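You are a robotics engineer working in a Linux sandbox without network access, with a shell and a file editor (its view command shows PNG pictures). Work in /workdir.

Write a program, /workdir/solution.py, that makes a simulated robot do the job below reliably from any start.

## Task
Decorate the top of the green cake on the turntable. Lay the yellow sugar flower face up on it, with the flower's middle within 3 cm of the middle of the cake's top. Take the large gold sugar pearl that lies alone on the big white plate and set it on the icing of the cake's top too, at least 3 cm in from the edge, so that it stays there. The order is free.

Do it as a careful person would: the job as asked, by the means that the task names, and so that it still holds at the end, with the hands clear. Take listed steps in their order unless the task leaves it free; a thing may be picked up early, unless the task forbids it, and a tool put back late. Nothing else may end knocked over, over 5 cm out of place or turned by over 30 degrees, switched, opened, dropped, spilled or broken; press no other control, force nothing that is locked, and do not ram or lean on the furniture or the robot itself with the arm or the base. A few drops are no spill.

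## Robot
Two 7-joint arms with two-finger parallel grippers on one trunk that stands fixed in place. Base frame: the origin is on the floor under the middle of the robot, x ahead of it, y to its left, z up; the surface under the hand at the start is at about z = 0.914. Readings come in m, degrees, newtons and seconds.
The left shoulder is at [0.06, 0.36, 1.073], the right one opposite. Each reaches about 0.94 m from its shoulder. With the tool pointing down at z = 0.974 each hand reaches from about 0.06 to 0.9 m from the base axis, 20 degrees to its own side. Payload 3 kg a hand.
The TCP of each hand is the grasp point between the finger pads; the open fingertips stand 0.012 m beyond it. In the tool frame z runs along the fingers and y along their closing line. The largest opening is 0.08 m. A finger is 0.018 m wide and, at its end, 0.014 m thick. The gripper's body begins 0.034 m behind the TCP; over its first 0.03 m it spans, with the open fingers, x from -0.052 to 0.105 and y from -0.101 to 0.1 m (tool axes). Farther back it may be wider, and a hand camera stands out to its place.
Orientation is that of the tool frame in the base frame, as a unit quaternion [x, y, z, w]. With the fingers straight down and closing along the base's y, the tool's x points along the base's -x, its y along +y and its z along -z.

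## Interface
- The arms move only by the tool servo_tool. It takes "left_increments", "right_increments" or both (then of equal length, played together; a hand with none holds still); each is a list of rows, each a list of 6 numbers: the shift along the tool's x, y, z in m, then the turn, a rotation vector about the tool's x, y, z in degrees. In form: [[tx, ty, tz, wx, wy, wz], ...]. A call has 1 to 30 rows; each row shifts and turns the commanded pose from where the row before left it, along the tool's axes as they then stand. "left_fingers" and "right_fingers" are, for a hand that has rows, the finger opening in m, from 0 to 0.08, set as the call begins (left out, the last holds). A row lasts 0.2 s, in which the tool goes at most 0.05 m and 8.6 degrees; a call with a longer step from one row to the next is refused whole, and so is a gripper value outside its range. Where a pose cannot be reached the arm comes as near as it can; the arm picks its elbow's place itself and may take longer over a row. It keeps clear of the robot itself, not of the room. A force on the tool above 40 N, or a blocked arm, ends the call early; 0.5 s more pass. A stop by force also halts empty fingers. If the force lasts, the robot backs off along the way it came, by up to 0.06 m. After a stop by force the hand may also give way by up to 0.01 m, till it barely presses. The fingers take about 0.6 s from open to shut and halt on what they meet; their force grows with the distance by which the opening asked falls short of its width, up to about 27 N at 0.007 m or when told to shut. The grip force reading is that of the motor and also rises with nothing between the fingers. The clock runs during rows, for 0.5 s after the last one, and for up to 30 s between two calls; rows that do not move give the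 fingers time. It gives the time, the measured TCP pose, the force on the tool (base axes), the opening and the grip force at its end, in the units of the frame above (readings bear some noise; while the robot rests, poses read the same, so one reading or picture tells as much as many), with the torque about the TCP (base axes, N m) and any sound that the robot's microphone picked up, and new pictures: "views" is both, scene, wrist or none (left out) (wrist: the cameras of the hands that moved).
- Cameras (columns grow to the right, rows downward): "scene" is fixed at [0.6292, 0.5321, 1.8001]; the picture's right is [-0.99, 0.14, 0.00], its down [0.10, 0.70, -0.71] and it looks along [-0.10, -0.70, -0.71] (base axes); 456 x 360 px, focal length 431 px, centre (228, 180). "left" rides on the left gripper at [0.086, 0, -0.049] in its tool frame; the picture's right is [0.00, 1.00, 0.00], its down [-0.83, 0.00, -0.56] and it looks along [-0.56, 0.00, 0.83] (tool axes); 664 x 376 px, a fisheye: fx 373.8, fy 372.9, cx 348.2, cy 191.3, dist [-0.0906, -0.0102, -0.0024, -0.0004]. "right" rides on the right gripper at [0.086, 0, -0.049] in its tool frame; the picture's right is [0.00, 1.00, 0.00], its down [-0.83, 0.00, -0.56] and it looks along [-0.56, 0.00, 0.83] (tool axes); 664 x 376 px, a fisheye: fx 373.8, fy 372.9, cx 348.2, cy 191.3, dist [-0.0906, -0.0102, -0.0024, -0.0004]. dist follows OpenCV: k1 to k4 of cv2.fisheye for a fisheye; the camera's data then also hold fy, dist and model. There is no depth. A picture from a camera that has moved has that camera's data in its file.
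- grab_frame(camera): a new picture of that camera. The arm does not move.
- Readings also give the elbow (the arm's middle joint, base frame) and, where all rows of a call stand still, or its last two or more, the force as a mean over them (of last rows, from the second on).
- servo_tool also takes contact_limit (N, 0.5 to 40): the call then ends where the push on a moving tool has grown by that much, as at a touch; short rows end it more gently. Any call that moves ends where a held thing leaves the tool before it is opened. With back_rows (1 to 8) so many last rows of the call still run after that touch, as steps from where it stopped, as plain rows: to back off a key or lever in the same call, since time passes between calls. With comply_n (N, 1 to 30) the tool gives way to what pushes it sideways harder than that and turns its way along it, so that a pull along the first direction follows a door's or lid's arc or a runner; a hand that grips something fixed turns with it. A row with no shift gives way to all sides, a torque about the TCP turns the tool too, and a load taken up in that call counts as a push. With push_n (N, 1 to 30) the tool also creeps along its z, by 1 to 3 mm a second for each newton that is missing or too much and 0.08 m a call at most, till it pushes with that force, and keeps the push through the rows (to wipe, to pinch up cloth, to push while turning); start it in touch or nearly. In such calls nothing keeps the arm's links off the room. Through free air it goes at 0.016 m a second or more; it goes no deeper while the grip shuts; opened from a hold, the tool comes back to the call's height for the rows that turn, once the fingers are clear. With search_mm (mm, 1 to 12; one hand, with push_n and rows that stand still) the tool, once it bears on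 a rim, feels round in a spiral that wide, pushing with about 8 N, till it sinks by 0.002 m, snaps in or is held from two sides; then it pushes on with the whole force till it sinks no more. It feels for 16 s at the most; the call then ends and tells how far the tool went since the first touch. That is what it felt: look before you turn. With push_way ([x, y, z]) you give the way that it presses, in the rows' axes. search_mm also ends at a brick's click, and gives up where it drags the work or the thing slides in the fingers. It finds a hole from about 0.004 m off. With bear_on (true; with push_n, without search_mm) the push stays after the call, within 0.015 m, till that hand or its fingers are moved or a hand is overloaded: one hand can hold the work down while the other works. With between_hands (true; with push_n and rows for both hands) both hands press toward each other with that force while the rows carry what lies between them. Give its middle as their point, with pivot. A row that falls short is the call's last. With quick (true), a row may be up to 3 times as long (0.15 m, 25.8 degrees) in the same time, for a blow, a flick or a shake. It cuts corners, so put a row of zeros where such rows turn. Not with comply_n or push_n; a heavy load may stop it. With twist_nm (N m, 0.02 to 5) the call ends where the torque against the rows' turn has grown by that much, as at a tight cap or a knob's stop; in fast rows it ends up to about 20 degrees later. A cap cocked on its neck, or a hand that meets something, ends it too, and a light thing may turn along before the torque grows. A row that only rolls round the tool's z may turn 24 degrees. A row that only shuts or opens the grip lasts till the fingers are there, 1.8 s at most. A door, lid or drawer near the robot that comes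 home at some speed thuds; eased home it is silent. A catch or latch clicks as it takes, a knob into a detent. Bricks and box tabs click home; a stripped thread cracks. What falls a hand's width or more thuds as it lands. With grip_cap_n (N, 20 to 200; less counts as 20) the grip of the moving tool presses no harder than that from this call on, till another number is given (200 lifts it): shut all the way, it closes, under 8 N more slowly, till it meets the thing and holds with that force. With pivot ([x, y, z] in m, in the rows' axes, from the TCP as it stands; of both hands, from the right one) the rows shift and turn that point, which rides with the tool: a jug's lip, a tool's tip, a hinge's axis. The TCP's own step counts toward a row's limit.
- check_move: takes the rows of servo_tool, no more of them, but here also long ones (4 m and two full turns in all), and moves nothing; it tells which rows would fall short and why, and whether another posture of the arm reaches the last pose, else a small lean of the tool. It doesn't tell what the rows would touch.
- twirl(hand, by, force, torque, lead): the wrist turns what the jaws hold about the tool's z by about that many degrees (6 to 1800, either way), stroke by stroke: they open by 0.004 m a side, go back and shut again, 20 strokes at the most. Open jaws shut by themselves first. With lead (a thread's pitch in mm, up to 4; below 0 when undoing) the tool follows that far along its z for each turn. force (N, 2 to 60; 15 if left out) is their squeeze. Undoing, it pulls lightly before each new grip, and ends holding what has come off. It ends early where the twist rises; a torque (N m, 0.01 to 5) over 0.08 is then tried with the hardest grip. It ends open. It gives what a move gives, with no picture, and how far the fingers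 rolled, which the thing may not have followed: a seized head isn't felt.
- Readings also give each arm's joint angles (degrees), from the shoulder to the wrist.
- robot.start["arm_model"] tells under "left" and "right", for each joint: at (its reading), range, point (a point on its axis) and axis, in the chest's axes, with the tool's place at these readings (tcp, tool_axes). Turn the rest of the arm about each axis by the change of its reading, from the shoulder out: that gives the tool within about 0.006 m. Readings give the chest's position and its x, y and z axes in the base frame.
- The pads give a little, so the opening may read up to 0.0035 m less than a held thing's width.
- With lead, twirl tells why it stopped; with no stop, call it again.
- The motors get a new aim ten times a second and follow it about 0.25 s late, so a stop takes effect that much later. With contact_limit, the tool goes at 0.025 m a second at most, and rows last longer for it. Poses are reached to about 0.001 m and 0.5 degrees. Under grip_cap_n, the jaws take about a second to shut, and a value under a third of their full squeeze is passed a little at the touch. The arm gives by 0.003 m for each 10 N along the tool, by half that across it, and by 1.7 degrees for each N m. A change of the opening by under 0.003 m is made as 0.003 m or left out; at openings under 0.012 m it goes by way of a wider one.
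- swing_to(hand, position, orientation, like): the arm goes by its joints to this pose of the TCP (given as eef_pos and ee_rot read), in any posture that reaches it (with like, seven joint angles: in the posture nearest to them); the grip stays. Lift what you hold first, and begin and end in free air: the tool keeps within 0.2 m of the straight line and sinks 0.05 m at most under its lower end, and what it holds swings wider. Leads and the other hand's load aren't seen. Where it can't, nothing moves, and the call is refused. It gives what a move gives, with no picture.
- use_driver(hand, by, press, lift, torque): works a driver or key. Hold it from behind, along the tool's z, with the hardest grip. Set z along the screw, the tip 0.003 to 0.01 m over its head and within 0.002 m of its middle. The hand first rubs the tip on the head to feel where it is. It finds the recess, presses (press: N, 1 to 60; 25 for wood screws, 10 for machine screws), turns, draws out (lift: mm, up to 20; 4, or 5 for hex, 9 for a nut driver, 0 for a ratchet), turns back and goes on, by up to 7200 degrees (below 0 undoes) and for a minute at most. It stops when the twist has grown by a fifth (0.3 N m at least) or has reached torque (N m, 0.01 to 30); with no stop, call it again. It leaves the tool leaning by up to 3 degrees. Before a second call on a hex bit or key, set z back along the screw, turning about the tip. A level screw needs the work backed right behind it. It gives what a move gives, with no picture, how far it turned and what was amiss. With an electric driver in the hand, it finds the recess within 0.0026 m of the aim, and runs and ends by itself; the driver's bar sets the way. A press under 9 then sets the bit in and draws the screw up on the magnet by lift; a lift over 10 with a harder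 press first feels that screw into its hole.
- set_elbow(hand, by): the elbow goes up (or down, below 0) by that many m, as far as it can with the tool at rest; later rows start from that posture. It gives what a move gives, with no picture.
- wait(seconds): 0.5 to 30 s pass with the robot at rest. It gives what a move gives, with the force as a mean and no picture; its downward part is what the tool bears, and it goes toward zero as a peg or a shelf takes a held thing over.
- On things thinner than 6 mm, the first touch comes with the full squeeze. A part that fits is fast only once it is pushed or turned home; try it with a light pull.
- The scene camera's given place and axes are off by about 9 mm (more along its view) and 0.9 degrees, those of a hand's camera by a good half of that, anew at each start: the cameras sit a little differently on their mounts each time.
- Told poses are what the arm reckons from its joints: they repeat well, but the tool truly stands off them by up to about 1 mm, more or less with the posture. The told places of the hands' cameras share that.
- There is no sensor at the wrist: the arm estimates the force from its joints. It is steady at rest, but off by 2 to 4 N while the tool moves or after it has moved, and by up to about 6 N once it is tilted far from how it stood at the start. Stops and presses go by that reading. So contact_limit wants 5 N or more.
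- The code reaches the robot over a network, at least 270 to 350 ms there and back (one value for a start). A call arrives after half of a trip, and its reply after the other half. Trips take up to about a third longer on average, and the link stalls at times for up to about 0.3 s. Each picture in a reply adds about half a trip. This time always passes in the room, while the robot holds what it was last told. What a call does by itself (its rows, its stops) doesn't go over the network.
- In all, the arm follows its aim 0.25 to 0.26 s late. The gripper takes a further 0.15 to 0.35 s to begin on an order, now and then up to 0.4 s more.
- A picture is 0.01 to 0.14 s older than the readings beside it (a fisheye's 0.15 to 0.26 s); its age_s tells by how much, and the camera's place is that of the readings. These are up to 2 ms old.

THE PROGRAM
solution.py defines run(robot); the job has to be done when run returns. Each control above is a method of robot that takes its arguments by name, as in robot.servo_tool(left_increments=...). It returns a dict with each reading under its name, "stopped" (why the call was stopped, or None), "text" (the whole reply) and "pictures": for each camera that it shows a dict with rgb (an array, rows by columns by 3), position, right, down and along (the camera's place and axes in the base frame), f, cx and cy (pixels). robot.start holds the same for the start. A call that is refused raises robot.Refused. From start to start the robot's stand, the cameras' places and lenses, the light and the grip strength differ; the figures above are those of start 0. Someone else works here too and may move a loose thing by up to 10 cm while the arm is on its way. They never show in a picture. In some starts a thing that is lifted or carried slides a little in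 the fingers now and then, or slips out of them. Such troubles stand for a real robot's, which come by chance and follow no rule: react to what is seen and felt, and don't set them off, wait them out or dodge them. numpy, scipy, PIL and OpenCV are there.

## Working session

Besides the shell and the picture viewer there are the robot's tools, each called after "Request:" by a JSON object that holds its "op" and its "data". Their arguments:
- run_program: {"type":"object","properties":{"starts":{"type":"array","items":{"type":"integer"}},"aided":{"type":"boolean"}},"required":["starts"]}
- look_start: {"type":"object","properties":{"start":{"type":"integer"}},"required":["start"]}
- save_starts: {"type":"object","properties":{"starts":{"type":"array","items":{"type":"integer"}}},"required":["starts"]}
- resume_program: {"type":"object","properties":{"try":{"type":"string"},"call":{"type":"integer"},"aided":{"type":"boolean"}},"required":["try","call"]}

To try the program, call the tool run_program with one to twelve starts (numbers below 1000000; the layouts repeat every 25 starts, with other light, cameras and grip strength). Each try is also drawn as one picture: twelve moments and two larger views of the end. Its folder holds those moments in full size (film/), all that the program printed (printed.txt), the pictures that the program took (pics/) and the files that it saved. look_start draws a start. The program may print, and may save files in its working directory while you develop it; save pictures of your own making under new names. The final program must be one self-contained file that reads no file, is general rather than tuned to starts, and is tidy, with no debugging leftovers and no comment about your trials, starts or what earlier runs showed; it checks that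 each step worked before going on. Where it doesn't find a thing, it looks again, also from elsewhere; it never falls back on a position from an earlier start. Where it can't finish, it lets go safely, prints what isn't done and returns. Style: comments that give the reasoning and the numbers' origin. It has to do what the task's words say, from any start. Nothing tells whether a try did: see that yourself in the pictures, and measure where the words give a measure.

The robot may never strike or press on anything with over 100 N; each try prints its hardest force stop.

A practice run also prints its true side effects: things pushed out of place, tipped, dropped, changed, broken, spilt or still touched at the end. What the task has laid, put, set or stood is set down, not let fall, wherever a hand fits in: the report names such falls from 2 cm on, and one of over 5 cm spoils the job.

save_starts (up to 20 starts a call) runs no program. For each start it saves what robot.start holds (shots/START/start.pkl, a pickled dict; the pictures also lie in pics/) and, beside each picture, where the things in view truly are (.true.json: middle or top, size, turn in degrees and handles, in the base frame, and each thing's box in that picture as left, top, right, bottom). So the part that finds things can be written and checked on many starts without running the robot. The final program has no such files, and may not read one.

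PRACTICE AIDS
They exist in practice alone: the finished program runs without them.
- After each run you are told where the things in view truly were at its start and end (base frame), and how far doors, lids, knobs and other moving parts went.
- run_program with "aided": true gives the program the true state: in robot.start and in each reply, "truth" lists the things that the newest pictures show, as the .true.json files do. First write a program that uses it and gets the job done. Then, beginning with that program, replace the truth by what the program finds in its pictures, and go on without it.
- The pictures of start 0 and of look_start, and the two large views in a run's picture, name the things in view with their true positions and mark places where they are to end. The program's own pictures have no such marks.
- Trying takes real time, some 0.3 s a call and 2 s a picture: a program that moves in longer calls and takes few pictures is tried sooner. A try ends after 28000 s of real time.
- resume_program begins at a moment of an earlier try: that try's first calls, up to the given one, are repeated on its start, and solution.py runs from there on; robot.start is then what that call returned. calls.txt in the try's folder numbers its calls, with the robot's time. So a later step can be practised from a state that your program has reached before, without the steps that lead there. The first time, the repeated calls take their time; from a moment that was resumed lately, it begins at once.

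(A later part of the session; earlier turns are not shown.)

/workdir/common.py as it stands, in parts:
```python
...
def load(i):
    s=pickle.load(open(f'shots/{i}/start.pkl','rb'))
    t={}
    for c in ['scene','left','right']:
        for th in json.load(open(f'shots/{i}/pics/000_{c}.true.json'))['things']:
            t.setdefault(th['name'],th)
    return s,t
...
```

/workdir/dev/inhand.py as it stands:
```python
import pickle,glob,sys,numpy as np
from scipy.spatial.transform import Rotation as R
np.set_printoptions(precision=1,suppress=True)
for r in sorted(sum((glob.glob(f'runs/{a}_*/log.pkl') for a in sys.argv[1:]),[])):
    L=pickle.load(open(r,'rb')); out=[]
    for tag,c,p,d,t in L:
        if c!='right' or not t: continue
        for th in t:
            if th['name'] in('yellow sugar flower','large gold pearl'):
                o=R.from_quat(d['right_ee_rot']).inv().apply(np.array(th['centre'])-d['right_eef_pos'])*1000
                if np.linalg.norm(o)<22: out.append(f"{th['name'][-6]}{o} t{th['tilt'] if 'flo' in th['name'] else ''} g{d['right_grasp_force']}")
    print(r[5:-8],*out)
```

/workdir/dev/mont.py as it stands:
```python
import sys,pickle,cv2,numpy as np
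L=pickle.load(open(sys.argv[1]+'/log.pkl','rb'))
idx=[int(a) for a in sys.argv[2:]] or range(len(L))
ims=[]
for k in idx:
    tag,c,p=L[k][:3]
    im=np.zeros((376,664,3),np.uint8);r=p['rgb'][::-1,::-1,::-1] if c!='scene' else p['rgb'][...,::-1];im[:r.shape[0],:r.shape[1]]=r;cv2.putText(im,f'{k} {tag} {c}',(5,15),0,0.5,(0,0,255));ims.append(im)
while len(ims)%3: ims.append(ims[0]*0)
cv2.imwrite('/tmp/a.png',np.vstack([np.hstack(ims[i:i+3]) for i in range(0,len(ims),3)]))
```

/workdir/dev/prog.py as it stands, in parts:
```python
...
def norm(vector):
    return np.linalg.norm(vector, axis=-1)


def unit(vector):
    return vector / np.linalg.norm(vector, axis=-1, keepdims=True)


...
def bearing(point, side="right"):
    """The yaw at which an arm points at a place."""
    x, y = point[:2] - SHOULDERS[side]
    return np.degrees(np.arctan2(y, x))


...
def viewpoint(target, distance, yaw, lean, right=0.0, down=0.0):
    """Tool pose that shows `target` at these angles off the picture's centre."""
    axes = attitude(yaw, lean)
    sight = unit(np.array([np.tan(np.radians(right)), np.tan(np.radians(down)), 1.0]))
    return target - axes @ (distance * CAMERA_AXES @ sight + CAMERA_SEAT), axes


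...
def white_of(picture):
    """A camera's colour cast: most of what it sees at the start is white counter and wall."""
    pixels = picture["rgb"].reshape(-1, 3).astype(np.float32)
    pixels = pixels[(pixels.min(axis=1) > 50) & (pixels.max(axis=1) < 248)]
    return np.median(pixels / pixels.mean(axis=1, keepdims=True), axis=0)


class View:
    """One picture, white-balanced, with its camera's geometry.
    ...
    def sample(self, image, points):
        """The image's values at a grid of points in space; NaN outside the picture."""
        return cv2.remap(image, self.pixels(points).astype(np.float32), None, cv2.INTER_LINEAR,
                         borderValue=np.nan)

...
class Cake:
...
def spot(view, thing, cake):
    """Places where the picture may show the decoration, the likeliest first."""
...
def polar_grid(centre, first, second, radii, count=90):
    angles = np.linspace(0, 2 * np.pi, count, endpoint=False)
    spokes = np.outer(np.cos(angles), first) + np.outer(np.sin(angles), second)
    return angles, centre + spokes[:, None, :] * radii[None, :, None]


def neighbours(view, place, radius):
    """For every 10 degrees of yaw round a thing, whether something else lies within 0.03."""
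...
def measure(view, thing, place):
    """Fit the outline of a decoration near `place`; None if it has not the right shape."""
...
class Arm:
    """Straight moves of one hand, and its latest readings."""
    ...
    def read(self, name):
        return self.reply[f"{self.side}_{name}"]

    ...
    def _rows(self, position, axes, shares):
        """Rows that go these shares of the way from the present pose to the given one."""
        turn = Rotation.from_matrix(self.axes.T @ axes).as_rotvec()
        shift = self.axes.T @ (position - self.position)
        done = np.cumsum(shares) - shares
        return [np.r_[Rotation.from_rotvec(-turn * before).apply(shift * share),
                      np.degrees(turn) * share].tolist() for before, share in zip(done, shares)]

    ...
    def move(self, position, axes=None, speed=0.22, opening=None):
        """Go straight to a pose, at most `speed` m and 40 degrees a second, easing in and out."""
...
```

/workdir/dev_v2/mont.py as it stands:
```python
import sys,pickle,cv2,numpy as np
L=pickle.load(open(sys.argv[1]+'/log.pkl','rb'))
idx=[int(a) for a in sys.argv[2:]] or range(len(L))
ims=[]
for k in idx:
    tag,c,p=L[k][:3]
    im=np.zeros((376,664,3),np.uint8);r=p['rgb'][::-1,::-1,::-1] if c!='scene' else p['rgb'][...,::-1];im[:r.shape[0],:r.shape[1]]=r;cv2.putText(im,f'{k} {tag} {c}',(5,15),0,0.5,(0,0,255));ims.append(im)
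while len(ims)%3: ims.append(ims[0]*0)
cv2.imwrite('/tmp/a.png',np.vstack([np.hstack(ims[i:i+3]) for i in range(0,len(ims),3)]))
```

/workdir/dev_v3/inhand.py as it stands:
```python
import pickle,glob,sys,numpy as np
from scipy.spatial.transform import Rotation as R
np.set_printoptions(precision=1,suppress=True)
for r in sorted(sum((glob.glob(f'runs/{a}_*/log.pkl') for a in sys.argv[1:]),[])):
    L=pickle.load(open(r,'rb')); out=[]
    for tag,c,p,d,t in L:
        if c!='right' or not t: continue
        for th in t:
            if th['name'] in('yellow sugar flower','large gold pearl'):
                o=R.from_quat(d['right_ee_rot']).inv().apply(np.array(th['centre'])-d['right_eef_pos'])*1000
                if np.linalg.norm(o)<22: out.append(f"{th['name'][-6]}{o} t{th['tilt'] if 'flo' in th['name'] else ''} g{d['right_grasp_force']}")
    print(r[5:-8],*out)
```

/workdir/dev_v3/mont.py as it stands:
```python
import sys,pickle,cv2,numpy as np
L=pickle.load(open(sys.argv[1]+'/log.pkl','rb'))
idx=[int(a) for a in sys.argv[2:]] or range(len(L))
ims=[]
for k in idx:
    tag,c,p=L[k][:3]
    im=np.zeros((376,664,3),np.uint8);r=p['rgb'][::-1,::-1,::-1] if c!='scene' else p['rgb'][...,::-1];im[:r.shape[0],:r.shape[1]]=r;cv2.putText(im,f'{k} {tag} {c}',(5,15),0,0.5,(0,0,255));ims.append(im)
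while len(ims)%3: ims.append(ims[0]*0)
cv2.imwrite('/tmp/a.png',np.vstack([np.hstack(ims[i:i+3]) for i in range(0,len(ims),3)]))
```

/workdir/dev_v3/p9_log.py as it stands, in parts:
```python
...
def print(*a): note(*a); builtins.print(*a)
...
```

Request:
{"op": "run_program", "data": {"starts": [1,6,12,17,0,2,18,19], "aided": true}}

```text
start 1: the program ran to its end; ended at 160 s after 124 calls; force stops 0; side effects: none; picture: runs/014_start1/film.png
truly, at the start (base frame, m): yellow sugar flower middle [0.49, -0.1, 0.918], turned -90.0 degrees; cake top top [0.785, -0.147, 1.197], turned -90.0 degrees; large gold pearl middle [0.46, 0.11, 0.927], turned -90.0 degrees
truly, at the end (base frame, m): yellow sugar flower middle [0.773, -0.145, 1.201], turned -125.0 degrees; cake top top [0.785, -0.146, 1.197], turned -88.0 degrees; large gold pearl middle [0.739, -0.164, 1.204], turned -129.0 degrees
truly, parts that move: wide black brush bristles turns from 0 (shut) to 55 (open) degrees: 0.4 at the start, 0.4 to 0.4 on the way, 0.4 at the end; wooden paint brush bristles turns from 0 (shut) to 55 (open) degrees: 0.3 at the start, 0.3 to 0.3 on the way, 0.3 at the end; turntable platter turns from 0 (shut) to 360 (open) degrees: 0 at the start, 0 to 2.1 on the way, 2.1 at the end; fine red brush bristles turns from 0 (shut) to 55 (open) degrees: 0.3 at the start, 0.3 to 0.3 on the way, 0.3 at the end; top tool cabinet drawer slides from 0 (shut) to 475 (open) mm: 0 at the start, 0 to 0 on the way, 0 at the end; third wall cupboard cupboard door turns from 0 (shut) to 94 (open) degrees: 0 at the start, 0 to 0 on the way, 0 at the end
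Done: the flower and the pearl lie on the cake.

start 6: the program ran to its end; ended at 173 s after 131 calls; force stops 0; side effects: none; picture: runs/014_start6/film.png
truly, at the start (base frame, m): yellow sugar flower middle [0.54, -0.1, 0.918], turned -90.0 degrees; cake top top [0.835, -0.147, 1.197], turned -90.0 degrees; large gold pearl middle [0.51, 0.11, 0.927], turned -90.0 degrees
truly, at the end (base frame, m): yellow sugar flower middle [0.824, -0.148, 1.201], turned -127.0 degrees; cake top top [0.835, -0.147, 1.197], turned -90.0 degrees; large gold pearl middle [0.788, -0.164, 1.204], turned -125.0 degrees
truly, parts that move: wide black brush bristles turns from 0 (shut) to 55 (open) degrees: 0.4 at the start, 0.4 to 0.4 on the way, 0.4 at the end; wooden paint brush bristles turns from 0 (shut) to 55 (open) degrees: 0.3 at the start, 0.3 to 0.3 on the way, 0.3 at the end; turntable platter turns from 0 (shut) to 360 (open) degrees: 0 at the start, -0.2 to 0.5 on the way, -0 at the end; top tool cabinet drawer slides from 0 (shut) to 475 (open) mm: 0 at the start, 0 to 0 on the way, 0 at the end; fine red brush bristles turns from 0 (shut) to 55 (open) degrees: 0.3 at the start, 0.3 to 0.3 on the way, 0.3 at the end; third wall cupboard cupboard door turns from 0 (shut) to 94 (open) degrees: 0 at the start, 0 to 0 on the way, 0 at the end
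Done: the flower and the pearl lie on the cake.

start 12: the program ran to its end; ended at 173 s after 127 calls; force stops 0; side effects: none; picture: runs/014_start12/film.png
truly, at the start (base frame, m): yellow sugar flower middle [0.49, -0.1, 0.918], turned -90.0 degrees; cake top top [0.785, -0.147, 1.197], turned -90.0 degrees
truly, at the end (base frame, m): yellow sugar flower middle [0.774, -0.148, 1.201], turned -123.0 degrees; cake top top [0.785, -0.146, 1.197], turned -86.0 degrees
truly, parts that move: wide black brush bristles turns from 0 (shut) to 55 (open) degrees: 0.4 at the start, 0.4 to 0.4 on the way, 0.4 at the end; turntable platter turns from 0 (shut) to 360 (open) degrees: 0 at the start, 0 to 4.1 on the way, 4.1 at the end; fine red brush bristles turns from 0 (shut) to 55 (open) degrees: 0.3 at the start, 0.3 to 0.3 on the way, 0.3 at the end; wooden paint brush bristles turns from 0 (shut) to 55 (open) degrees: 0.3 at the start, 0.3 to 0.3 on the way, 0.3 at the end; top tool cabinet drawer slides from 0 (shut) to 475 (open) mm: 0 at the start, 0 to 0 on the way, 0 at the end; third wall cupboard cupboard door turns from 0 (shut) to 94 (open) degrees: 0 at the start, 0 to 0 on the way, 0 at the end
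Done: the flower and the pearl lie on the cake.

start 17: the program ran to its end; ended at 170 s after 130 calls; force stops 0; side effects: none; picture: runs/014_start17/film.png
truly, at the start (base frame, m): yellow sugar flower middle [0.54, -0.05, 0.918], turned -90.0 degrees; cake top top [0.835, -0.097, 1.197], turned -90.0 degrees; large gold pearl middle [0.51, 0.16, 0.927], turned -90.0 degrees
truly, at the end (base frame, m): yellow sugar flower middle [0.826, -0.097, 1.201], turned -126.0 degrees; cake top top [0.835, -0.097, 1.197], turned -90.0 degrees; large gold pearl middle [0.791, -0.116, 1.204], turned -130.0 degrees
truly, parts that move: wide black brush bristles turns from 0 (shut) to 55 (open) degrees: 0.4 at the start, 0.4 to 0.4 on the way, 0.4 at the end; wooden paint brush bristles turns from 0 (shut) to 55 (open) degrees: 0.3 at the start, 0.3 to 0.3 on the way, 0.3 at the end; turntable platter turns from 0 (shut) to 360 (open) degrees: 0 at the start, 0 to 0.7 on the way, 0.3 at the end; fine red brush bristles turns from 0 (shut) to 55 (open) degrees: 0.3 at the start, 0.3 to 0.3 on the way, 0.3 at the end; top tool cabinet drawer slides from 0 (shut) to 475 (open) mm: 0 at the start, 0 to 0 on the way, 0 at the end; third wall cupboard cupboard door turns from 0 (shut) to 94 (open) degrees: 0 at the start, 0 to 0 on the way, 0 at the end
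Done: the flower and the pearl lie on the cake.

start 0: the program ran to its end; ended at 187 s after 140 calls; force stops 0; side effects: none; picture: runs/014_start0/film.png
truly, at the start (base frame, m): yellow sugar flower middle [0.54, -0.1, 0.918], turned -90.0 degrees; cake top top [0.835, -0.147, 1.197], turned -90.0 degrees; large gold pearl middle [0.51, 0.11, 0.927], turned -90.0 degrees
truly, at the end (base frame, m): yellow sugar flower middle [0.824, -0.146, 1.201], turned -126.0 degrees; cake top top [0.835, -0.147, 1.197], turned -90.0 degrees; large gold pearl middle [0.786, -0.164, 1.204], turned -126.0 degrees
truly, parts that move: wide black brush bristles turns from 0 (shut) to 55 (open) degrees: 0.4 at the start, 0.4 to 0.4 on the way, 0.4 at the end; wooden paint brush bristles turns from 0 (shut) to 55 (open) degrees: 0.3 at the start, 0.3 to 0.3 on the way, 0.3 at the end; turntable platter turns from 0 (shut) to 360 (open) degrees: 0 at the start, 0 to 1 on the way, 0.5 at the end; top tool cabinet drawer slides from 0 (shut) to 475 (open) mm: 0 at the start, 0 to 0 on the way, 0 at the end; fine red brush bristles turns from 0 (shut) to 55 (open) degrees: 0.3 at the start, 0.3 to 0.3 on the way, 0.3 at the end; third wall cupboard cupboard door turns from 0 (shut) to 94 (open) degrees: 0 at the start, 0 to 0 on the way, 0 at the end; left base cupboard door turns from 0 (shut) to 108 (open) degrees: 0 at the start, 0 to 0 on the way, 0 at the end
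Setback: the flower is no longer where it was.
Done: the flower and the pearl lie on the cake.

start 2: the program ran to its end; ended at 160 s after 122 calls; force stops 0; side effects: none; picture: runs/014_start2/film.png
truly, at the start (base frame, m): yellow sugar flower middle [0.54, -0.05, 0.918], turned -90.0 degrees; cake top top [0.835, -0.097, 1.197], turned -90.0 degrees; large gold pearl middle [0.51, 0.16, 0.927], turned -90.0 degrees
truly, at the end (base frame, m): yellow sugar flower middle [0.824, -0.096, 1.202], turned -124.0 degrees; cake top top [0.835, -0.096, 1.197], turned -87.0 degrees
truly, parts that move: wide black brush bristles turns from 0 (shut) to 55 (open) degrees: 0.4 at the start, 0.4 to 0.4 on the way, 0.4 at the end; turntable platter turns from 0 (shut) to 360 (open) degrees: 0 at the start, 0 to 3.2 on the way, 3.2 at the end; wooden paint brush bristles turns from 0 (shut) to 55 (open) degrees: 0.3 at the start, 0.3 to 0.3 on the way, 0.3 at the end; top tool cabinet drawer slides from 0 (shut) to 475 (open) mm: 0 at the start, 0 to 0 on the way, 0 at the end; fine red brush bristles turns from 0 (shut) to 55 (open) degrees: 0.3 at the start, 0.3 to 0.3 on the way, 0.3 at the end; third wall cupboard cupboard door turns from 0 (shut) to 94 (open) degrees: 0 at the start, 0 to 0 on the way, 0 at the end
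Done: the flower and the pearl lie on the cake.

start 18: the program ran to its end; ended at 181 s after 149 calls; force stops 0; side effects: none; picture: runs/014_start18/film.png
truly, at the start (base frame, m): yellow sugar flower middle [0.54, -0.15, 0.918], turned -90.0 degrees; cake top top [0.835, -0.196, 1.197], turned -90.0 degrees; large gold pearl middle [0.51, 0.06, 0.927], turned -90.0 degrees
truly, at the end (base frame, m): yellow sugar flower middle [0.823, -0.196, 1.201], turned -89.0 degrees; cake top top [0.835, -0.196, 1.197], turned -90.0 degrees; large gold pearl middle [0.789, -0.214, 1.204], turned -123.0 degrees
truly, parts that move: wide black brush bristles turns from 0 (shut) to 55 (open) degrees: 0.4 at the start, 0.4 to 0.4 on the way, 0.4 at the end; wooden paint brush bristles turns from 0 (shut) to 55 (open) degrees: 0.3 at the start, 0.3 to 0.3 on the way, 0.3 at the end; turntable platter turns from 0 (shut) to 360 (open) degrees: 0 at the start, -0.2 to 0.6 on the way, -0.2 at the end; top tool cabinet drawer slides from 0 (shut) to 475 (open) mm: 0 at the start, 0 to 0 on the way, 0 at the end; fine red brush bristles turns from 0 (shut) to 55 (open) degrees: 0.3 at the start, 0.3 to 0.3 on the way, 0.3 at the end; third wall cupboard cupboard door turns from 0 (shut) to 94 (open) degrees: 0 at the start, 0 to 0 on the way, 0 at the end
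Setback: there is no room for a look.
Done: the flower and the pearl lie on the cake.

start 19: the program ran to its end; ended at 162 s after 129 calls; force stops 0; side effects: none; picture: runs/014_start19/film.png
truly, at the start (base frame, m): yellow sugar flower middle [0.49, -0.15, 0.918], turned -90.0 degrees; cake top top [0.785, -0.197, 1.197], turned -90.0 degrees
truly, at the end (base frame, m): yellow sugar flower middle [0.771, -0.197, 1.201], turned -87.0 degrees; cake top top [0.785, -0.196, 1.197], turned -88.0 degrees; large gold pearl middle [0.737, -0.215, 1.204], turned -125.0 degrees
truly, parts that move: wide black brush bristles turns from 0 (shut) to 55 (open) degrees: 0.4 at the start, 0.4 to 0.4 on the way, 0.4 at the end; turntable platter turns from 0 (shut) to 360 (open) degrees: 0 at the start, 0 to 2.2 on the way, 2 at the end; wooden paint brush bristles turns from 0 (shut) to 55 (open) degrees: 0.3 at the start, 0.3 to 0.3 on the way, 0.3 at the end; fine red brush bristles turns from 0 (shut) to 55 (open) degrees: 0.3 at the start, 0.3 to 0.3 on the way, 0.3 at the end; top tool cabinet drawer slides from 0 (shut) to 475 (open) mm: 0 at the start, 0 to 0 on the way, 0 at the end; third wall cupboard cupboard door turns from 0 (shut) to 94 (open) degrees: 0 at the start, 0 to 0 on the way, 0 at the end
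Done: the flower and the pearl lie on the cake.
```

```bash
cd /workdir && cat > dev/sumlog.py <<'E'
import sys,glob,re
for r in sorted(glob.glob(f'runs/{sys.argv[1]}_*/log.txt')):
    L=open(r).read().split('\n'); out=[]
    for i,l in enumerate(L):
        if l.startswith('touch'):
            f=eval(l[l.index('['):]); import statistics as S
            out.append(f"T{l.split()[1]}/{f[-1]-S.median(f[-7:-1]):.1f}")
        m=re.search(r' w=([\d.]+) g=([\d.]+) (0\.0(?:[23]\d\d|1[01]|09)\d*) ',l+' ')
        if m and float(m[3])<0.0313 and abs(float(m[3])-.026)>1e-4:
            n=re.search(r'w=([\d.]+) g=([\d.]+)',L[i+1]); 
            if n: out.append(f"{float(m[3])*1000:.2f}>{m[2]},{n[2]}")
        if l.startswith('Setback'): out.append('<'+l[9:60]+'>')
        if l.startswith('in_place'): out.append('@'+l.split(']')[1].split()[0])
        if 'stopped in' in l and not l.startswith('Setback'): out.append('!'+l[l.index('hand):')+6:][:25])
    print(r[9:-8],*out)
E
python3 dev/sumlog.py 014; python3 dev/inhand.py 014 | cut -c1-200; grep -n -B8 -A6 "^Setback" runs/014_start18/log.txt | cut -c1-130; grep -h "^bowl" runs/014_start0/log.txt
```

```text
start0 <the flower is no longer where it was.> T1.0/2.1 31.20>1.3,1.5 31.05>4.2,4.5 T0.0/2.3 @0.0105 T2.4/2.0 11.00>7.4,8.0 T1.3/2.1 @0.052 @0.0107 @0.052 @0.0102 @0.052
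start1 T1.3/2.1 31.20>1.1,1.2 31.05>4.4,3.9 T1.0/4.2 @0.0109 T1.0/2.0 11.00>10.7,11.1 T4.0/4.2 @0.0481 @0.0105 @0.0484 @0.0111 @0.0488
start12 T1.6/2.2 31.20>0.7,0.8 31.05>4.0,4.2 T-0.4/3.0 @0.0121 T1.2/3.4 11.00>7.1,7.5 T1.5/1.9 @0.0496 @0.0121 @0.0498 @0.0117 @0.0494
start17 T0.7/2.1 31.20>0.8,1.3 31.05>4.2,4.8 T-0.1/2.9 @0.0099 T0.3/2.7 11.00>9.1,9.3 T1.7/2.5 @0.0494 @0.01 @0.0495 @0.0101 @0.0495
start18 <there is no room for a look.> T0.9/2.3 31.20>1.5,1.7 31.05>4.1,4.0 T-2.1/2.1 @0.0126 T0.3/2.5 11.00>7.7,7.9 T1.7/2.8 @0.0512 @0.0129 @0.0506 @0.0124 @0.0502
start19 T1.5/1.9 31.20>1.0,1.5 31.05>4.5,3.9 T-0.9/2.2 @0.0126 T1.4/3.1 11.00>9.4,8.9 T1.2/1.9 @0.0507 @0.0128 @0.0513 @0.013 @0.0513
start2 T1.4/2.4 31.20>0.8,1.5 31.05>4.5,4.8 T1.8/2.6 @0.0116 T1.6/1.9 11.00>9.6,9.3 T3.4/2.1 @0.0504 @0.012 @0.0503 @0.0117 @0.05
start6 T1.1/2.7 31.20>1.0,1.2 31.05>3.7,3.8 T-1.1/2.3 @0.0127 T0.2/1.9 11.00>10.8,10.7 T1.0/2.0 @0.0511 @0.0123 @0.0514 @0.0122 @0.0515
014_start0 f[3.9 0.4 9.9] t0 g0.2 f[ 4.4  0.6 10.5] t8 g3.6  [6.1 0.8 6. ] t g0.1  [6.4 0.5 5.3] t g8.0
014_start1 f[ 2.7 -1.1 11.1] t0 g0.0 f[ 2.6  0.1 10.2] t7 g4.4  [ 1.3 -1.8  7.8] t g0.0  [ 1.6 -0.6 10.2] t g10.1
014_start12 f[ 5.5  1.7 10.7] t0 g0.0 f[ 5.9 -0.6 10. ] t7 g4.3  [3.2 0.9 7. ] t g0.0  [ 3.3 -0.2  6.4] t g7.4
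014_start17 f[ 4.1  1.1 10. ] t0 g0.0 f[4.6 0.3 9.9] t7 g4.1  [3.6 0.8 6.4] t g0.2  [4.1 0.6 5.8] t g9.1
014_start18 f[ 4.5 -0.3  9.7] t0 g0.0 f[5.  0.2 9.4] t7 g4.2  [ 2.4 -0.4  6.7] t g0.1  [2.2 0.2 7.9] t g7.6
014_start19 f[6.3 1.4 9.2] t0 g0.1 f[ 6.4 -0.1  8.7] t7 g4.7  [3.9 3.3 6.5] t g0.1  [4.2 0.5 7. ] t g9.0
014_start2 f[ 3.7 -0.3 10.5] t0 g0.0 f[ 3.  -0.4  9.8] t7 g4.4  [ 4.3 -1.6  6.8] t g0.0  [4.5 0.7 6. ] t g9.6
014_start6 f[5.8 2.5 9.6] t0 g0.0 f[ 6.4  0.9 10.3] t7 g4.0  [4.9 1.6 6.6] t g0.1  [ 4.3 -0.1  5.6] t g10.6
1-   TRUTH yellow sugar flower ([0.54, -0.15, 0.918], -90.0, 0)
2-   TRUTH cake top ([0.835, -0.196, 1.197], -90.0, None)
3-   TRUTH large gold pearl ([0.51, 0.06, 0.927], -90.0, 0)
4-   .1 l t=2.9 [0.3301, 0.4698, 1.3601] F=[0.1, -1.9, 1.0] w=0.08 g=0.1  
5-   .3 r t=5.7 [0.4615, -0.0405, 1.214] F=[0.4, 0.0, 1.2] w=0.08 g=0.1  
6-   pic 0 right
7-bowl [ 0.6824 -0.0218  0.935 ]
8:Setback: there is no room for a look.
9-   .14 r t=10.2 [0.4617, -0.0409, 1.2145] F=[0.0, 0.2, 0.7] w=0.08 g=0.0 0.08 
10-   .15 r t=11.3 [0.4617, -0.0408, 1.2145] F=[0.0, 0.2, 0.7] w=0.08 g=0.1  
11-   .16 r t=13.5 [0.4616, -0.0411, 1.2646] F=[0.1, 1.8, 0.4] w=0.08 g=0.1  
12-   .18 r t=15.0 [0.462, -0.0407, 1.2137] F=[-0.7, 1.5, 1.1] w=0.08 g=0.1  
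13-   pic 1 right
14-bowl [ 0.6827 -0.0216  0.935 ]
bowl [0.6825 0.0298 0.935 ]
bowl [0.684  0.0278 0.935 ]
bowl [0.6857 0.0308 0.935 ]
bowl [0.6857 0.0263 0.935 ]
```

```bash
cd /workdir && grep -n "TRUTH cake\|^touch\|in_place" runs/014_start12/log.txt | cut -c1-150; awk '/^touch/{n++} n==4' runs/014_start12/log.txt | head -8 | cut -c1-120; sed -n 3,14p runs/014_start18/calls.txt | tr '\n' ';'
```

```text
2:   TRUTH cake top ([0.785, -0.147, 1.197], -90.0, None)
37:touch 1.6 [-2.5, -2.2, -1.9, 0.0]
69:touch -0.4 [-0.3, -0.3, -0.5, -0.8, -0.8, -1.1, -1.2, -1.1, -0.9, -1.1, -1.1, -0.8, -0.7, 0.7, 0.6, 2.3]
77:   TRUTH cake top ([0.785, -0.146, 1.197], -87.0, None)
78:in_place flower [ 0.7754 -0.1486  1.2022] 0.0121 0.0157
94:touch 1.2 [-1.1, -0.3, -0.3, -0.3, 0.6, 3.1]
117:touch 1.5 [-0.6, -1.2, -0.3, -0.5, -0.4, -0.7, -0.5, -0.4, -0.3, 1.5]
125:   TRUTH cake top ([0.785, -0.146, 1.197], -86.0, None)
127:in_place pearl [ 0.7412 -0.1657  1.2032] 0.0496 0.0072
131:in_place flower [ 0.7753 -0.1485  1.2022] 0.0121 0.0157
132:in_place pearl [ 0.741  -0.1657  1.2032] 0.0498 0.0069
136:in_place flower [ 0.7758 -0.1484  1.2022] 0.0117 0.0158
137:in_place pearl [ 0.7415 -0.1657  1.2032] 0.0494 0.0069
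touch 1.5 [-0.6, -1.2, -0.3, -0.5, -0.4, -0.7, -0.5, -0.4, -0.3, 1.5]
   .112 r t=150.4 [0.7408, -0.1646, 1.2119] F=[2.2, -0.2, 0.8] w=0.0133 g=7.3  
   .113 r t=152.2 [0.7406, -0.1647, 1.211] F=[2.0, 0.1, -0.1] w=0.0261 g=0.1 0.026000000000000002 
   .114 r t=153.3 [0.7407, -0.1647, 1.2112] F=[2.0, 0.1, 0.7] w=0.0261 g=0.0  
   .115 r t=156.1 [0.7328, -0.1645, 1.2351] F=[1.6, 0.1, 0.4] w=0.0261 g=0.0  
   .117 r t=158.1 [0.6607, -0.1476, 1.3337] F=[1.6, -1.1, -0.9] w=0.0261 g=0.0  
   pic 19 right
   TRUTH yellow sugar flower ([0.774, -0.148, 1.201], -123.0, 0)
3 5.7 s servo_tool;4 6.0 s grab_frame;5 6.5 s check_move;6 6.8 s check_move;7 7.1 s check_move;8 7.4 s check_move;9 7.7 s check_move;10 8.0 s check_move;11 8.4 s check_move;12 8.7 s check_move;13 9.0 s check_move;14 10.2 s servo_tool;
```

```bash
cd /workdir && cat > /tmp/exp.py <<'E'

def run(robot):
    arm=Arm(robot,'right'); place=np.array([0.512,0.062,0.921])
    print(arm.read('joint angles'))
    pose=viewpoint(place,0.2,bearing(place),0)
    for n in (8,20):
        rows=arm._rows(*pose,np.full(n,1/n))
        print(robot.check_move(right_increments=rows))
    arm.move(*pose); print(arm.position-pose[0], arm.read('joint angles'))
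E
cat dev/prog.py /tmp/exp.py > solution.py
```

```text
(no output)
```

Request:
{"op": "resume_program", "data": {"try": "runs/014_start18", "call": 3, "aided": true}}

```text
start 18: the program ran to its end; ended at 9 s after 3 calls; force stops 0; side effects: none; picture: runs/015_start18/film.png
truly, at the start (base frame, m): yellow sugar flower middle [0.54, -0.15, 0.918], turned -90.0 degrees; cake top top [0.835, -0.196, 1.197], turned -90.0 degrees; large gold pearl middle [0.51, 0.06, 0.927], turned -90.0 degrees
truly, at the end (base frame, m): yellow sugar flower middle [0.54, -0.15, 0.918], turned -90.0 degrees; cake top top [0.835, -0.196, 1.197], turned -90.0 degrees; large gold pearl middle [0.51, 0.06, 0.927], turned -90.0 degrees; side plate middle [0.51, 0.06, 0.924], turned -90.0 degrees; small paint bowl middle [0.678, -0.02, 0.937], turned -90.0 degrees; wide black brush bristles middle [0.62, 0.199, 0.92], turned to 0.4 degrees (shut 0.0, open 55.0); wide black brush middle [0.614, 0.289, 0.919], turned -86.0 degrees; wooden paint brush bristles middle [0.762, 0.08, 0.918], turned to 0.3 degrees (shut 0.0, open 55.0); fine red brush middle [0.656, 0.298, 0.917], turned -93.0 degrees; wooden paint brush middle [0.841, 0.114, 0.918], turned -156.0 degrees; rinsing glass middle [0.76, 0.3, 0.96], turned -90.0 degrees; pink icing comb middle [0.63, -0.3, 0.915], turned -90.0 degrees; cake board middle [0.832, -0.199, 1.045], turned -90.0 degrees; turntable platter middle [0.831, -0.205, 1.037], turned to 0.0 degrees (shut 0.0, open 360.0); green cake middle [0.835, -0.196, 1.122], turned -90.0 degrees; cake turntable middle [0.831, -0.205, 0.968], turned -90.0 degrees
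truly, parts that move: wide black brush bristles turns from 0 (shut) to 55 (open) degrees: 0.4 at the start, 0.4 to 0.4 on the way, 0.4 at the end; wooden paint brush bristles turns from 0 (shut) to 55 (open) degrees: 0.3 at the start, 0.3 to 0.3 on the way, 0.3 at the end; turntable platter turns from 0 (shut) to 360 (open) degrees: 0 at the start, 0 to 0 on the way, 0 at the end
'tilt': 0, 'foot_top_z': [0.914, 0.916]}, {'name': 'cake board', 'centre': [0.832, -0.199, 1.045], 'size': [0.254, 0.254, 0.003], 'yaw': -90.0, 'tilt': 0, 'foot_top_z': [1.043, 1.046]}, {'name': 'wooden paint brush bristles', 'centre': [0.762, 0.08, 0.918], 'moves': 'turns', 'axis': [0.4, -0.92, 0.0], 'pivot': [0.772, 0.084, 0.918], 'now': 0.3, 'shut_open': [0.0, 55.0]}, {'name': 'turntable platter', 'centre': [0.831, -0.205, 1.037], 'handles': [[0.681, -0.205, 1.037]], 'moves': 'turns', 'axis': [0.0, 0.0, 1.0], 'pivot': [0.831, -0.205, 1.033], 'now': 0.0, 'shut_open': [0.0, 360.0]}], 'pictures': {}}
{'stopped': None, 'text': 'every row is in reach', 'every row is in reach': '', 'truth': [{'name': 'yellow sugar flower', 'centre': [0.54, -0.15, 0.918], 'size': [0.032, 0.03, 0.008], 'yaw': -90.0, 'tilt': 0, 'foot_top_z': [0.914, 0.922]}, {'name': 'cake top', 'top': [0.835, -0.196, 1.197], 'size': [0.136, 0.136], 'yaw': -90.0}, {'name': 'large gold pearl', 'centre': [0.51, 0.06, 0.927], 'size': [0.014, 0.014, 0.014], 'yaw': -90.0, 'tilt': 0, 'foot_top_z': [0.92, 0.934]}, {'name': 'side plate', 'centre': [0.51, 0.06, 0.924], 'size': [0.2, 0.197, 0.02], 'yaw': -90.0, 'tilt': 0, 'foot_top_z': [0.914, 0.934]}, {'name': 'small paint bowl', 'centre': [0.678, -0.02, 0.937], 'size': [0.09, 0.087, 0.046], 'yaw': -90.0, 'tilt': 0, 'foot_top_z': [0.914, 0.96]}, {'name': 'wide black brush bristles', 'centre':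 [0.62, 0.199, 0.92], 'moves': 'turns', 'axis': [1.0, 0.07, 0.0], 'pivot': [0.619, 0.211, 0.919], 'now': 0.4, 'shut_open': [0.0, 55.0]}, {'name': 'green cake', 'centre': [0.835, -0.196, 1.122], 'size': [0.208, 0.208, 0.151], 'yaw': -90.0, 'tilt': 0, 'foot_top_z': [1.046, 1.197]}, {'name': 'pink icing comb', 'centre': [0.63, -0.3, 0.915], 'size': [0.158, 0.082, 0.002], 'yaw': -90.0, 'tilt': 0, 'foot_top_z': [0.914, 0.916]}, {'name': 'cake board', 'centre': [0.832, -0.199, 1.045], 'size': [0.254, 0.254, 0.003], 'yaw': -90.0, 'tilt': 0, 'foot_top_z': [1.043, 1.046]}, {'name': 'wooden paint brush bristles', 'centre': [0.762, 0.08, 0.918], 'moves': 'turns', 'axis': [0.4, -0.92, 0.0], 'pivot': [0.772, 0.084, 0.918], 'now': 0.3, 'shut_open': [0.0, 55.0]}, {'name': 'turntable platter', 'centre': [0.831, -0.205, 1.037], 'handles': [[0.681, -0.205, 1.037]], 'moves': 'turns', 'axis': [0.0, 0.0, 1.0], 'pivot': [0.831, -0.205, 1.033], 'now': 0.0, 'shut_open': [0.0, 360.0]}], 'pictures': {}}
[6.98054674e-04 1.30484673e-04 8.79330755e-05] [18.3, 10.5, 26.0, 111.3, -5.3, 59.5, 3.3]
```

```bash
cd /workdir && cat > dev/spots.py <<'E'
import sys,pickle,glob,numpy as np
sys.path[:0]=['/workdir/dev','/workdir']
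import prog as P, common
np.set_printoptions(precision=3,suppress=True)
for r in sorted(glob.glob(f'runs/{sys.argv[1]}_*/log.pkl')):
    n=int(r.split('start')[1].split('/')[0]); s,t=common.load(n%25); L=pickle.load(open(r,'rb'))
    cake=P.Cake(np.array(t['cake top']['top']),0.101)
    for k in map(int,sys.argv[2:]):
        v=P.View(L[k][2],P.white_of(s['pictures']['right']))
        for th in (P.PEARL,P.FLOWER):
            print(n,k,th.name,[(str(p),round(float(P.neighbours(v,p,th.radius).mean()),2)) for p in P.spot(v,th,cake)[:3]])
E
python3 dev/spots.py 014 0; python3 dev/mont.py runs/014_start18 0 1 2
```

```text
0 0 pearl [('[0.512 0.111 0.921]', 0.0), ('[1.14  0.865 0.921]', 0.17), ('[0.616 0.246 0.921]', 0.25)]
0 0 flower [('[ 0.541 -0.098  0.92 ]', 0.0)]
1 0 pearl [('[0.456 0.111 0.921]', 0.0)]
1 0 flower [('[ 0.484 -0.101  0.92 ]', 0.0)]
12 0 pearl [('[0.46  0.11  0.921]', 0.0), ('[1.092 0.862 0.921]', 0.28)]
12 0 flower [('[ 0.486 -0.093  0.92 ]', 0.0)]
17 0 pearl [('[0.508 0.165 0.921]', 0.0), ('[ 1.132 -0.627  0.921]', 0.5)]
17 0 flower [('[ 0.537 -0.053  0.92 ]', 0.0)]
18 0 pearl [('[1.162 0.831 0.921]', 0.0), ('[0.513 0.059 0.921]', 0.0)]
18 0 flower [('[ 0.54  -0.148  0.92 ]', 0.0)]
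19 0 pearl [('[0.461 0.056 0.921]', 0.0), ('[0.566 0.191 0.921]', 0.33)]
19 0 flower [('[ 0.488 -0.154  0.92 ]', 0.0)]
2 0 pearl [('[0.512 0.162 0.921]', 0.11), ('[0.616 0.298 0.921]', 0.36)]
2 0 flower [('[ 0.54  -0.047  0.92 ]', 0.0)]
6 0 pearl [('[0.515 0.113 0.921]', 0.0), ('[0.62  0.249 0.921]', 0.28)]
6 0 flower [('[ 0.54  -0.096  0.92 ]', 0.0)]
```

View /tmp/a.png

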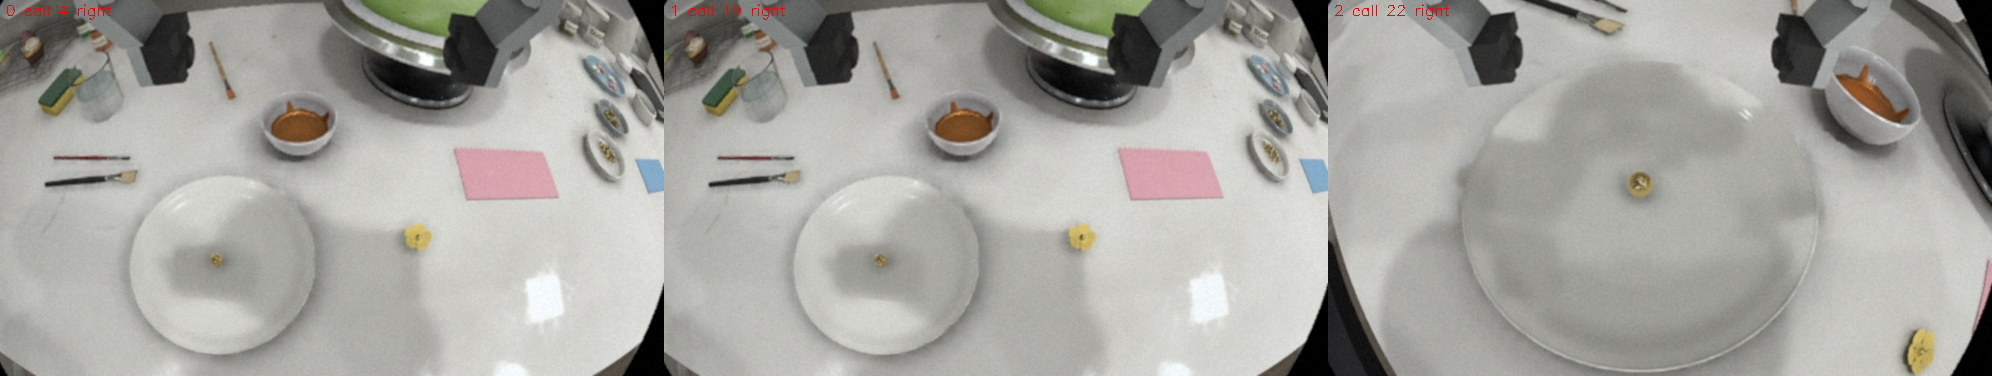

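```bash
cd /workdir && cat > dev/falsepos.py <<'E'
import sys,pickle,glob,numpy as np
sys.path[:0]=['/workdir/dev','/workdir']
import prog as P, common
np.set_printoptions(precision=3,suppress=True)
rel={}; good={'pearl':[],'flower':[]}; bad=[]
for r in sorted(sum((glob.glob(f'runs/{a}_*/log.pkl') for a in sys.argv[1:]),[])):
    n=int(r.split('start')[1].split('/')[0]); s,t=common.load(n%25); L=pickle.load(open(r,'rb'))
    cake=P.Cake(np.array(t['cake top']['top']),0.101); white=P.white_of(s['pictures']['right'])
    for k,(tag,c,p,d,tr) in enumerate(L):
        if c!='right' or not tr: continue
        tr={x['name']:x for x in tr}
        for x in tr.values():
            if 'size' in x and 'centre' in x: rel.setdefault(x['name'],(np.array(x['centre'])-cake.top*[1,1,0],x['size']))
        v=P.View(p,white)
        for th,name in ((P.PEARL,'large gold pearl'),(P.FLOWER,'yellow sugar flower')):
            for pl in P.spot(v,th,cake):
                dist=np.linalg.norm(pl-v.origin)
                if dist>0.3: continue
                m=P.measure(v,th,pl)
                if m is None: continue
                e=P.unit(np.cross(m.ray,[0,0,1.])); _,g=P.polar_grid(m.place,e,np.cross(e,m.ray),np.linspace(.1,.7,6)*th.radius,24)
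                f=(m.radius/th.radius,np.median(v.sample(v.warmth,g)),np.std(np.log(v.sample(v.light,g)+12)))
                ok=name in tr and np.linalg.norm(np.cross(m.ray,np.array(tr[name]['centre'])-v.origin))<0.012
                if ok: good[th.name].append(f)
                else: bad.append((n,k,th.name,str(m.place),np.array(f)))
for k,v in good.items(): print(k,len(v),np.percentile(v,[0,2,50,98,100],axis=0).T)
for b in bad[:20]: print(b)
if len(sys.argv)<3:
    for k,v in rel.items(): print(k,*v)
E
python3 dev/falsepos.py 014
```

```text
pearl 87 [[0.826 0.889 0.995 1.16  1.21 ]
 [0.322 0.324 0.351 0.381 0.392]
 [0.12  0.122 0.179 0.293 0.333]]
flower 69 [[0.815 0.873 0.971 1.086 1.128]
 [0.364 0.371 0.42  0.446 0.452]
 [0.089 0.095 0.208 0.418 0.433]]
(12, 5, 'flower', '[ 0.484 -0.084  0.92 ]', array([0.918, 0.422, 0.264]))
yellow sugar flower [-0.295  0.047  0.918] [0.032, 0.03, 0.008]
large gold pearl [-0.325  0.257  0.927] [0.014, 0.014, 0.014]
side plate [-0.325  0.257  0.924] [0.2, 0.197, 0.02]
small paint bowl [-0.157  0.176  0.937] [0.09, 0.087, 0.046]
green cake [0.    0.    1.122] [0.208, 0.208, 0.151]
pink icing comb [-0.205 -0.103  0.915] [0.158, 0.082, 0.002]
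cake board [-0.003 -0.002  1.045] [0.254, 0.254, 0.003]
wide black brush [-0.221  0.485  0.919] [0.155, 0.016, 0.01]
fine red brush [-0.179  0.495  0.917] [0.15, 0.006, 0.006]
wooden paint brush [0.006 0.311 0.918] [0.15, 0.009, 0.008]
rinsing glass [-0.075  0.497  0.96 ] [0.08, 0.078, 0.092]
cake turntable [-0.004 -0.008  0.968] [0.184, 0.184, 0.108]
white pearl dish [-0.17  -0.343  0.924] [0.106, 0.103, 0.02]
small gold pearl [-0.148 -0.345  0.922] [0.008, 0.008, 0.008]
```

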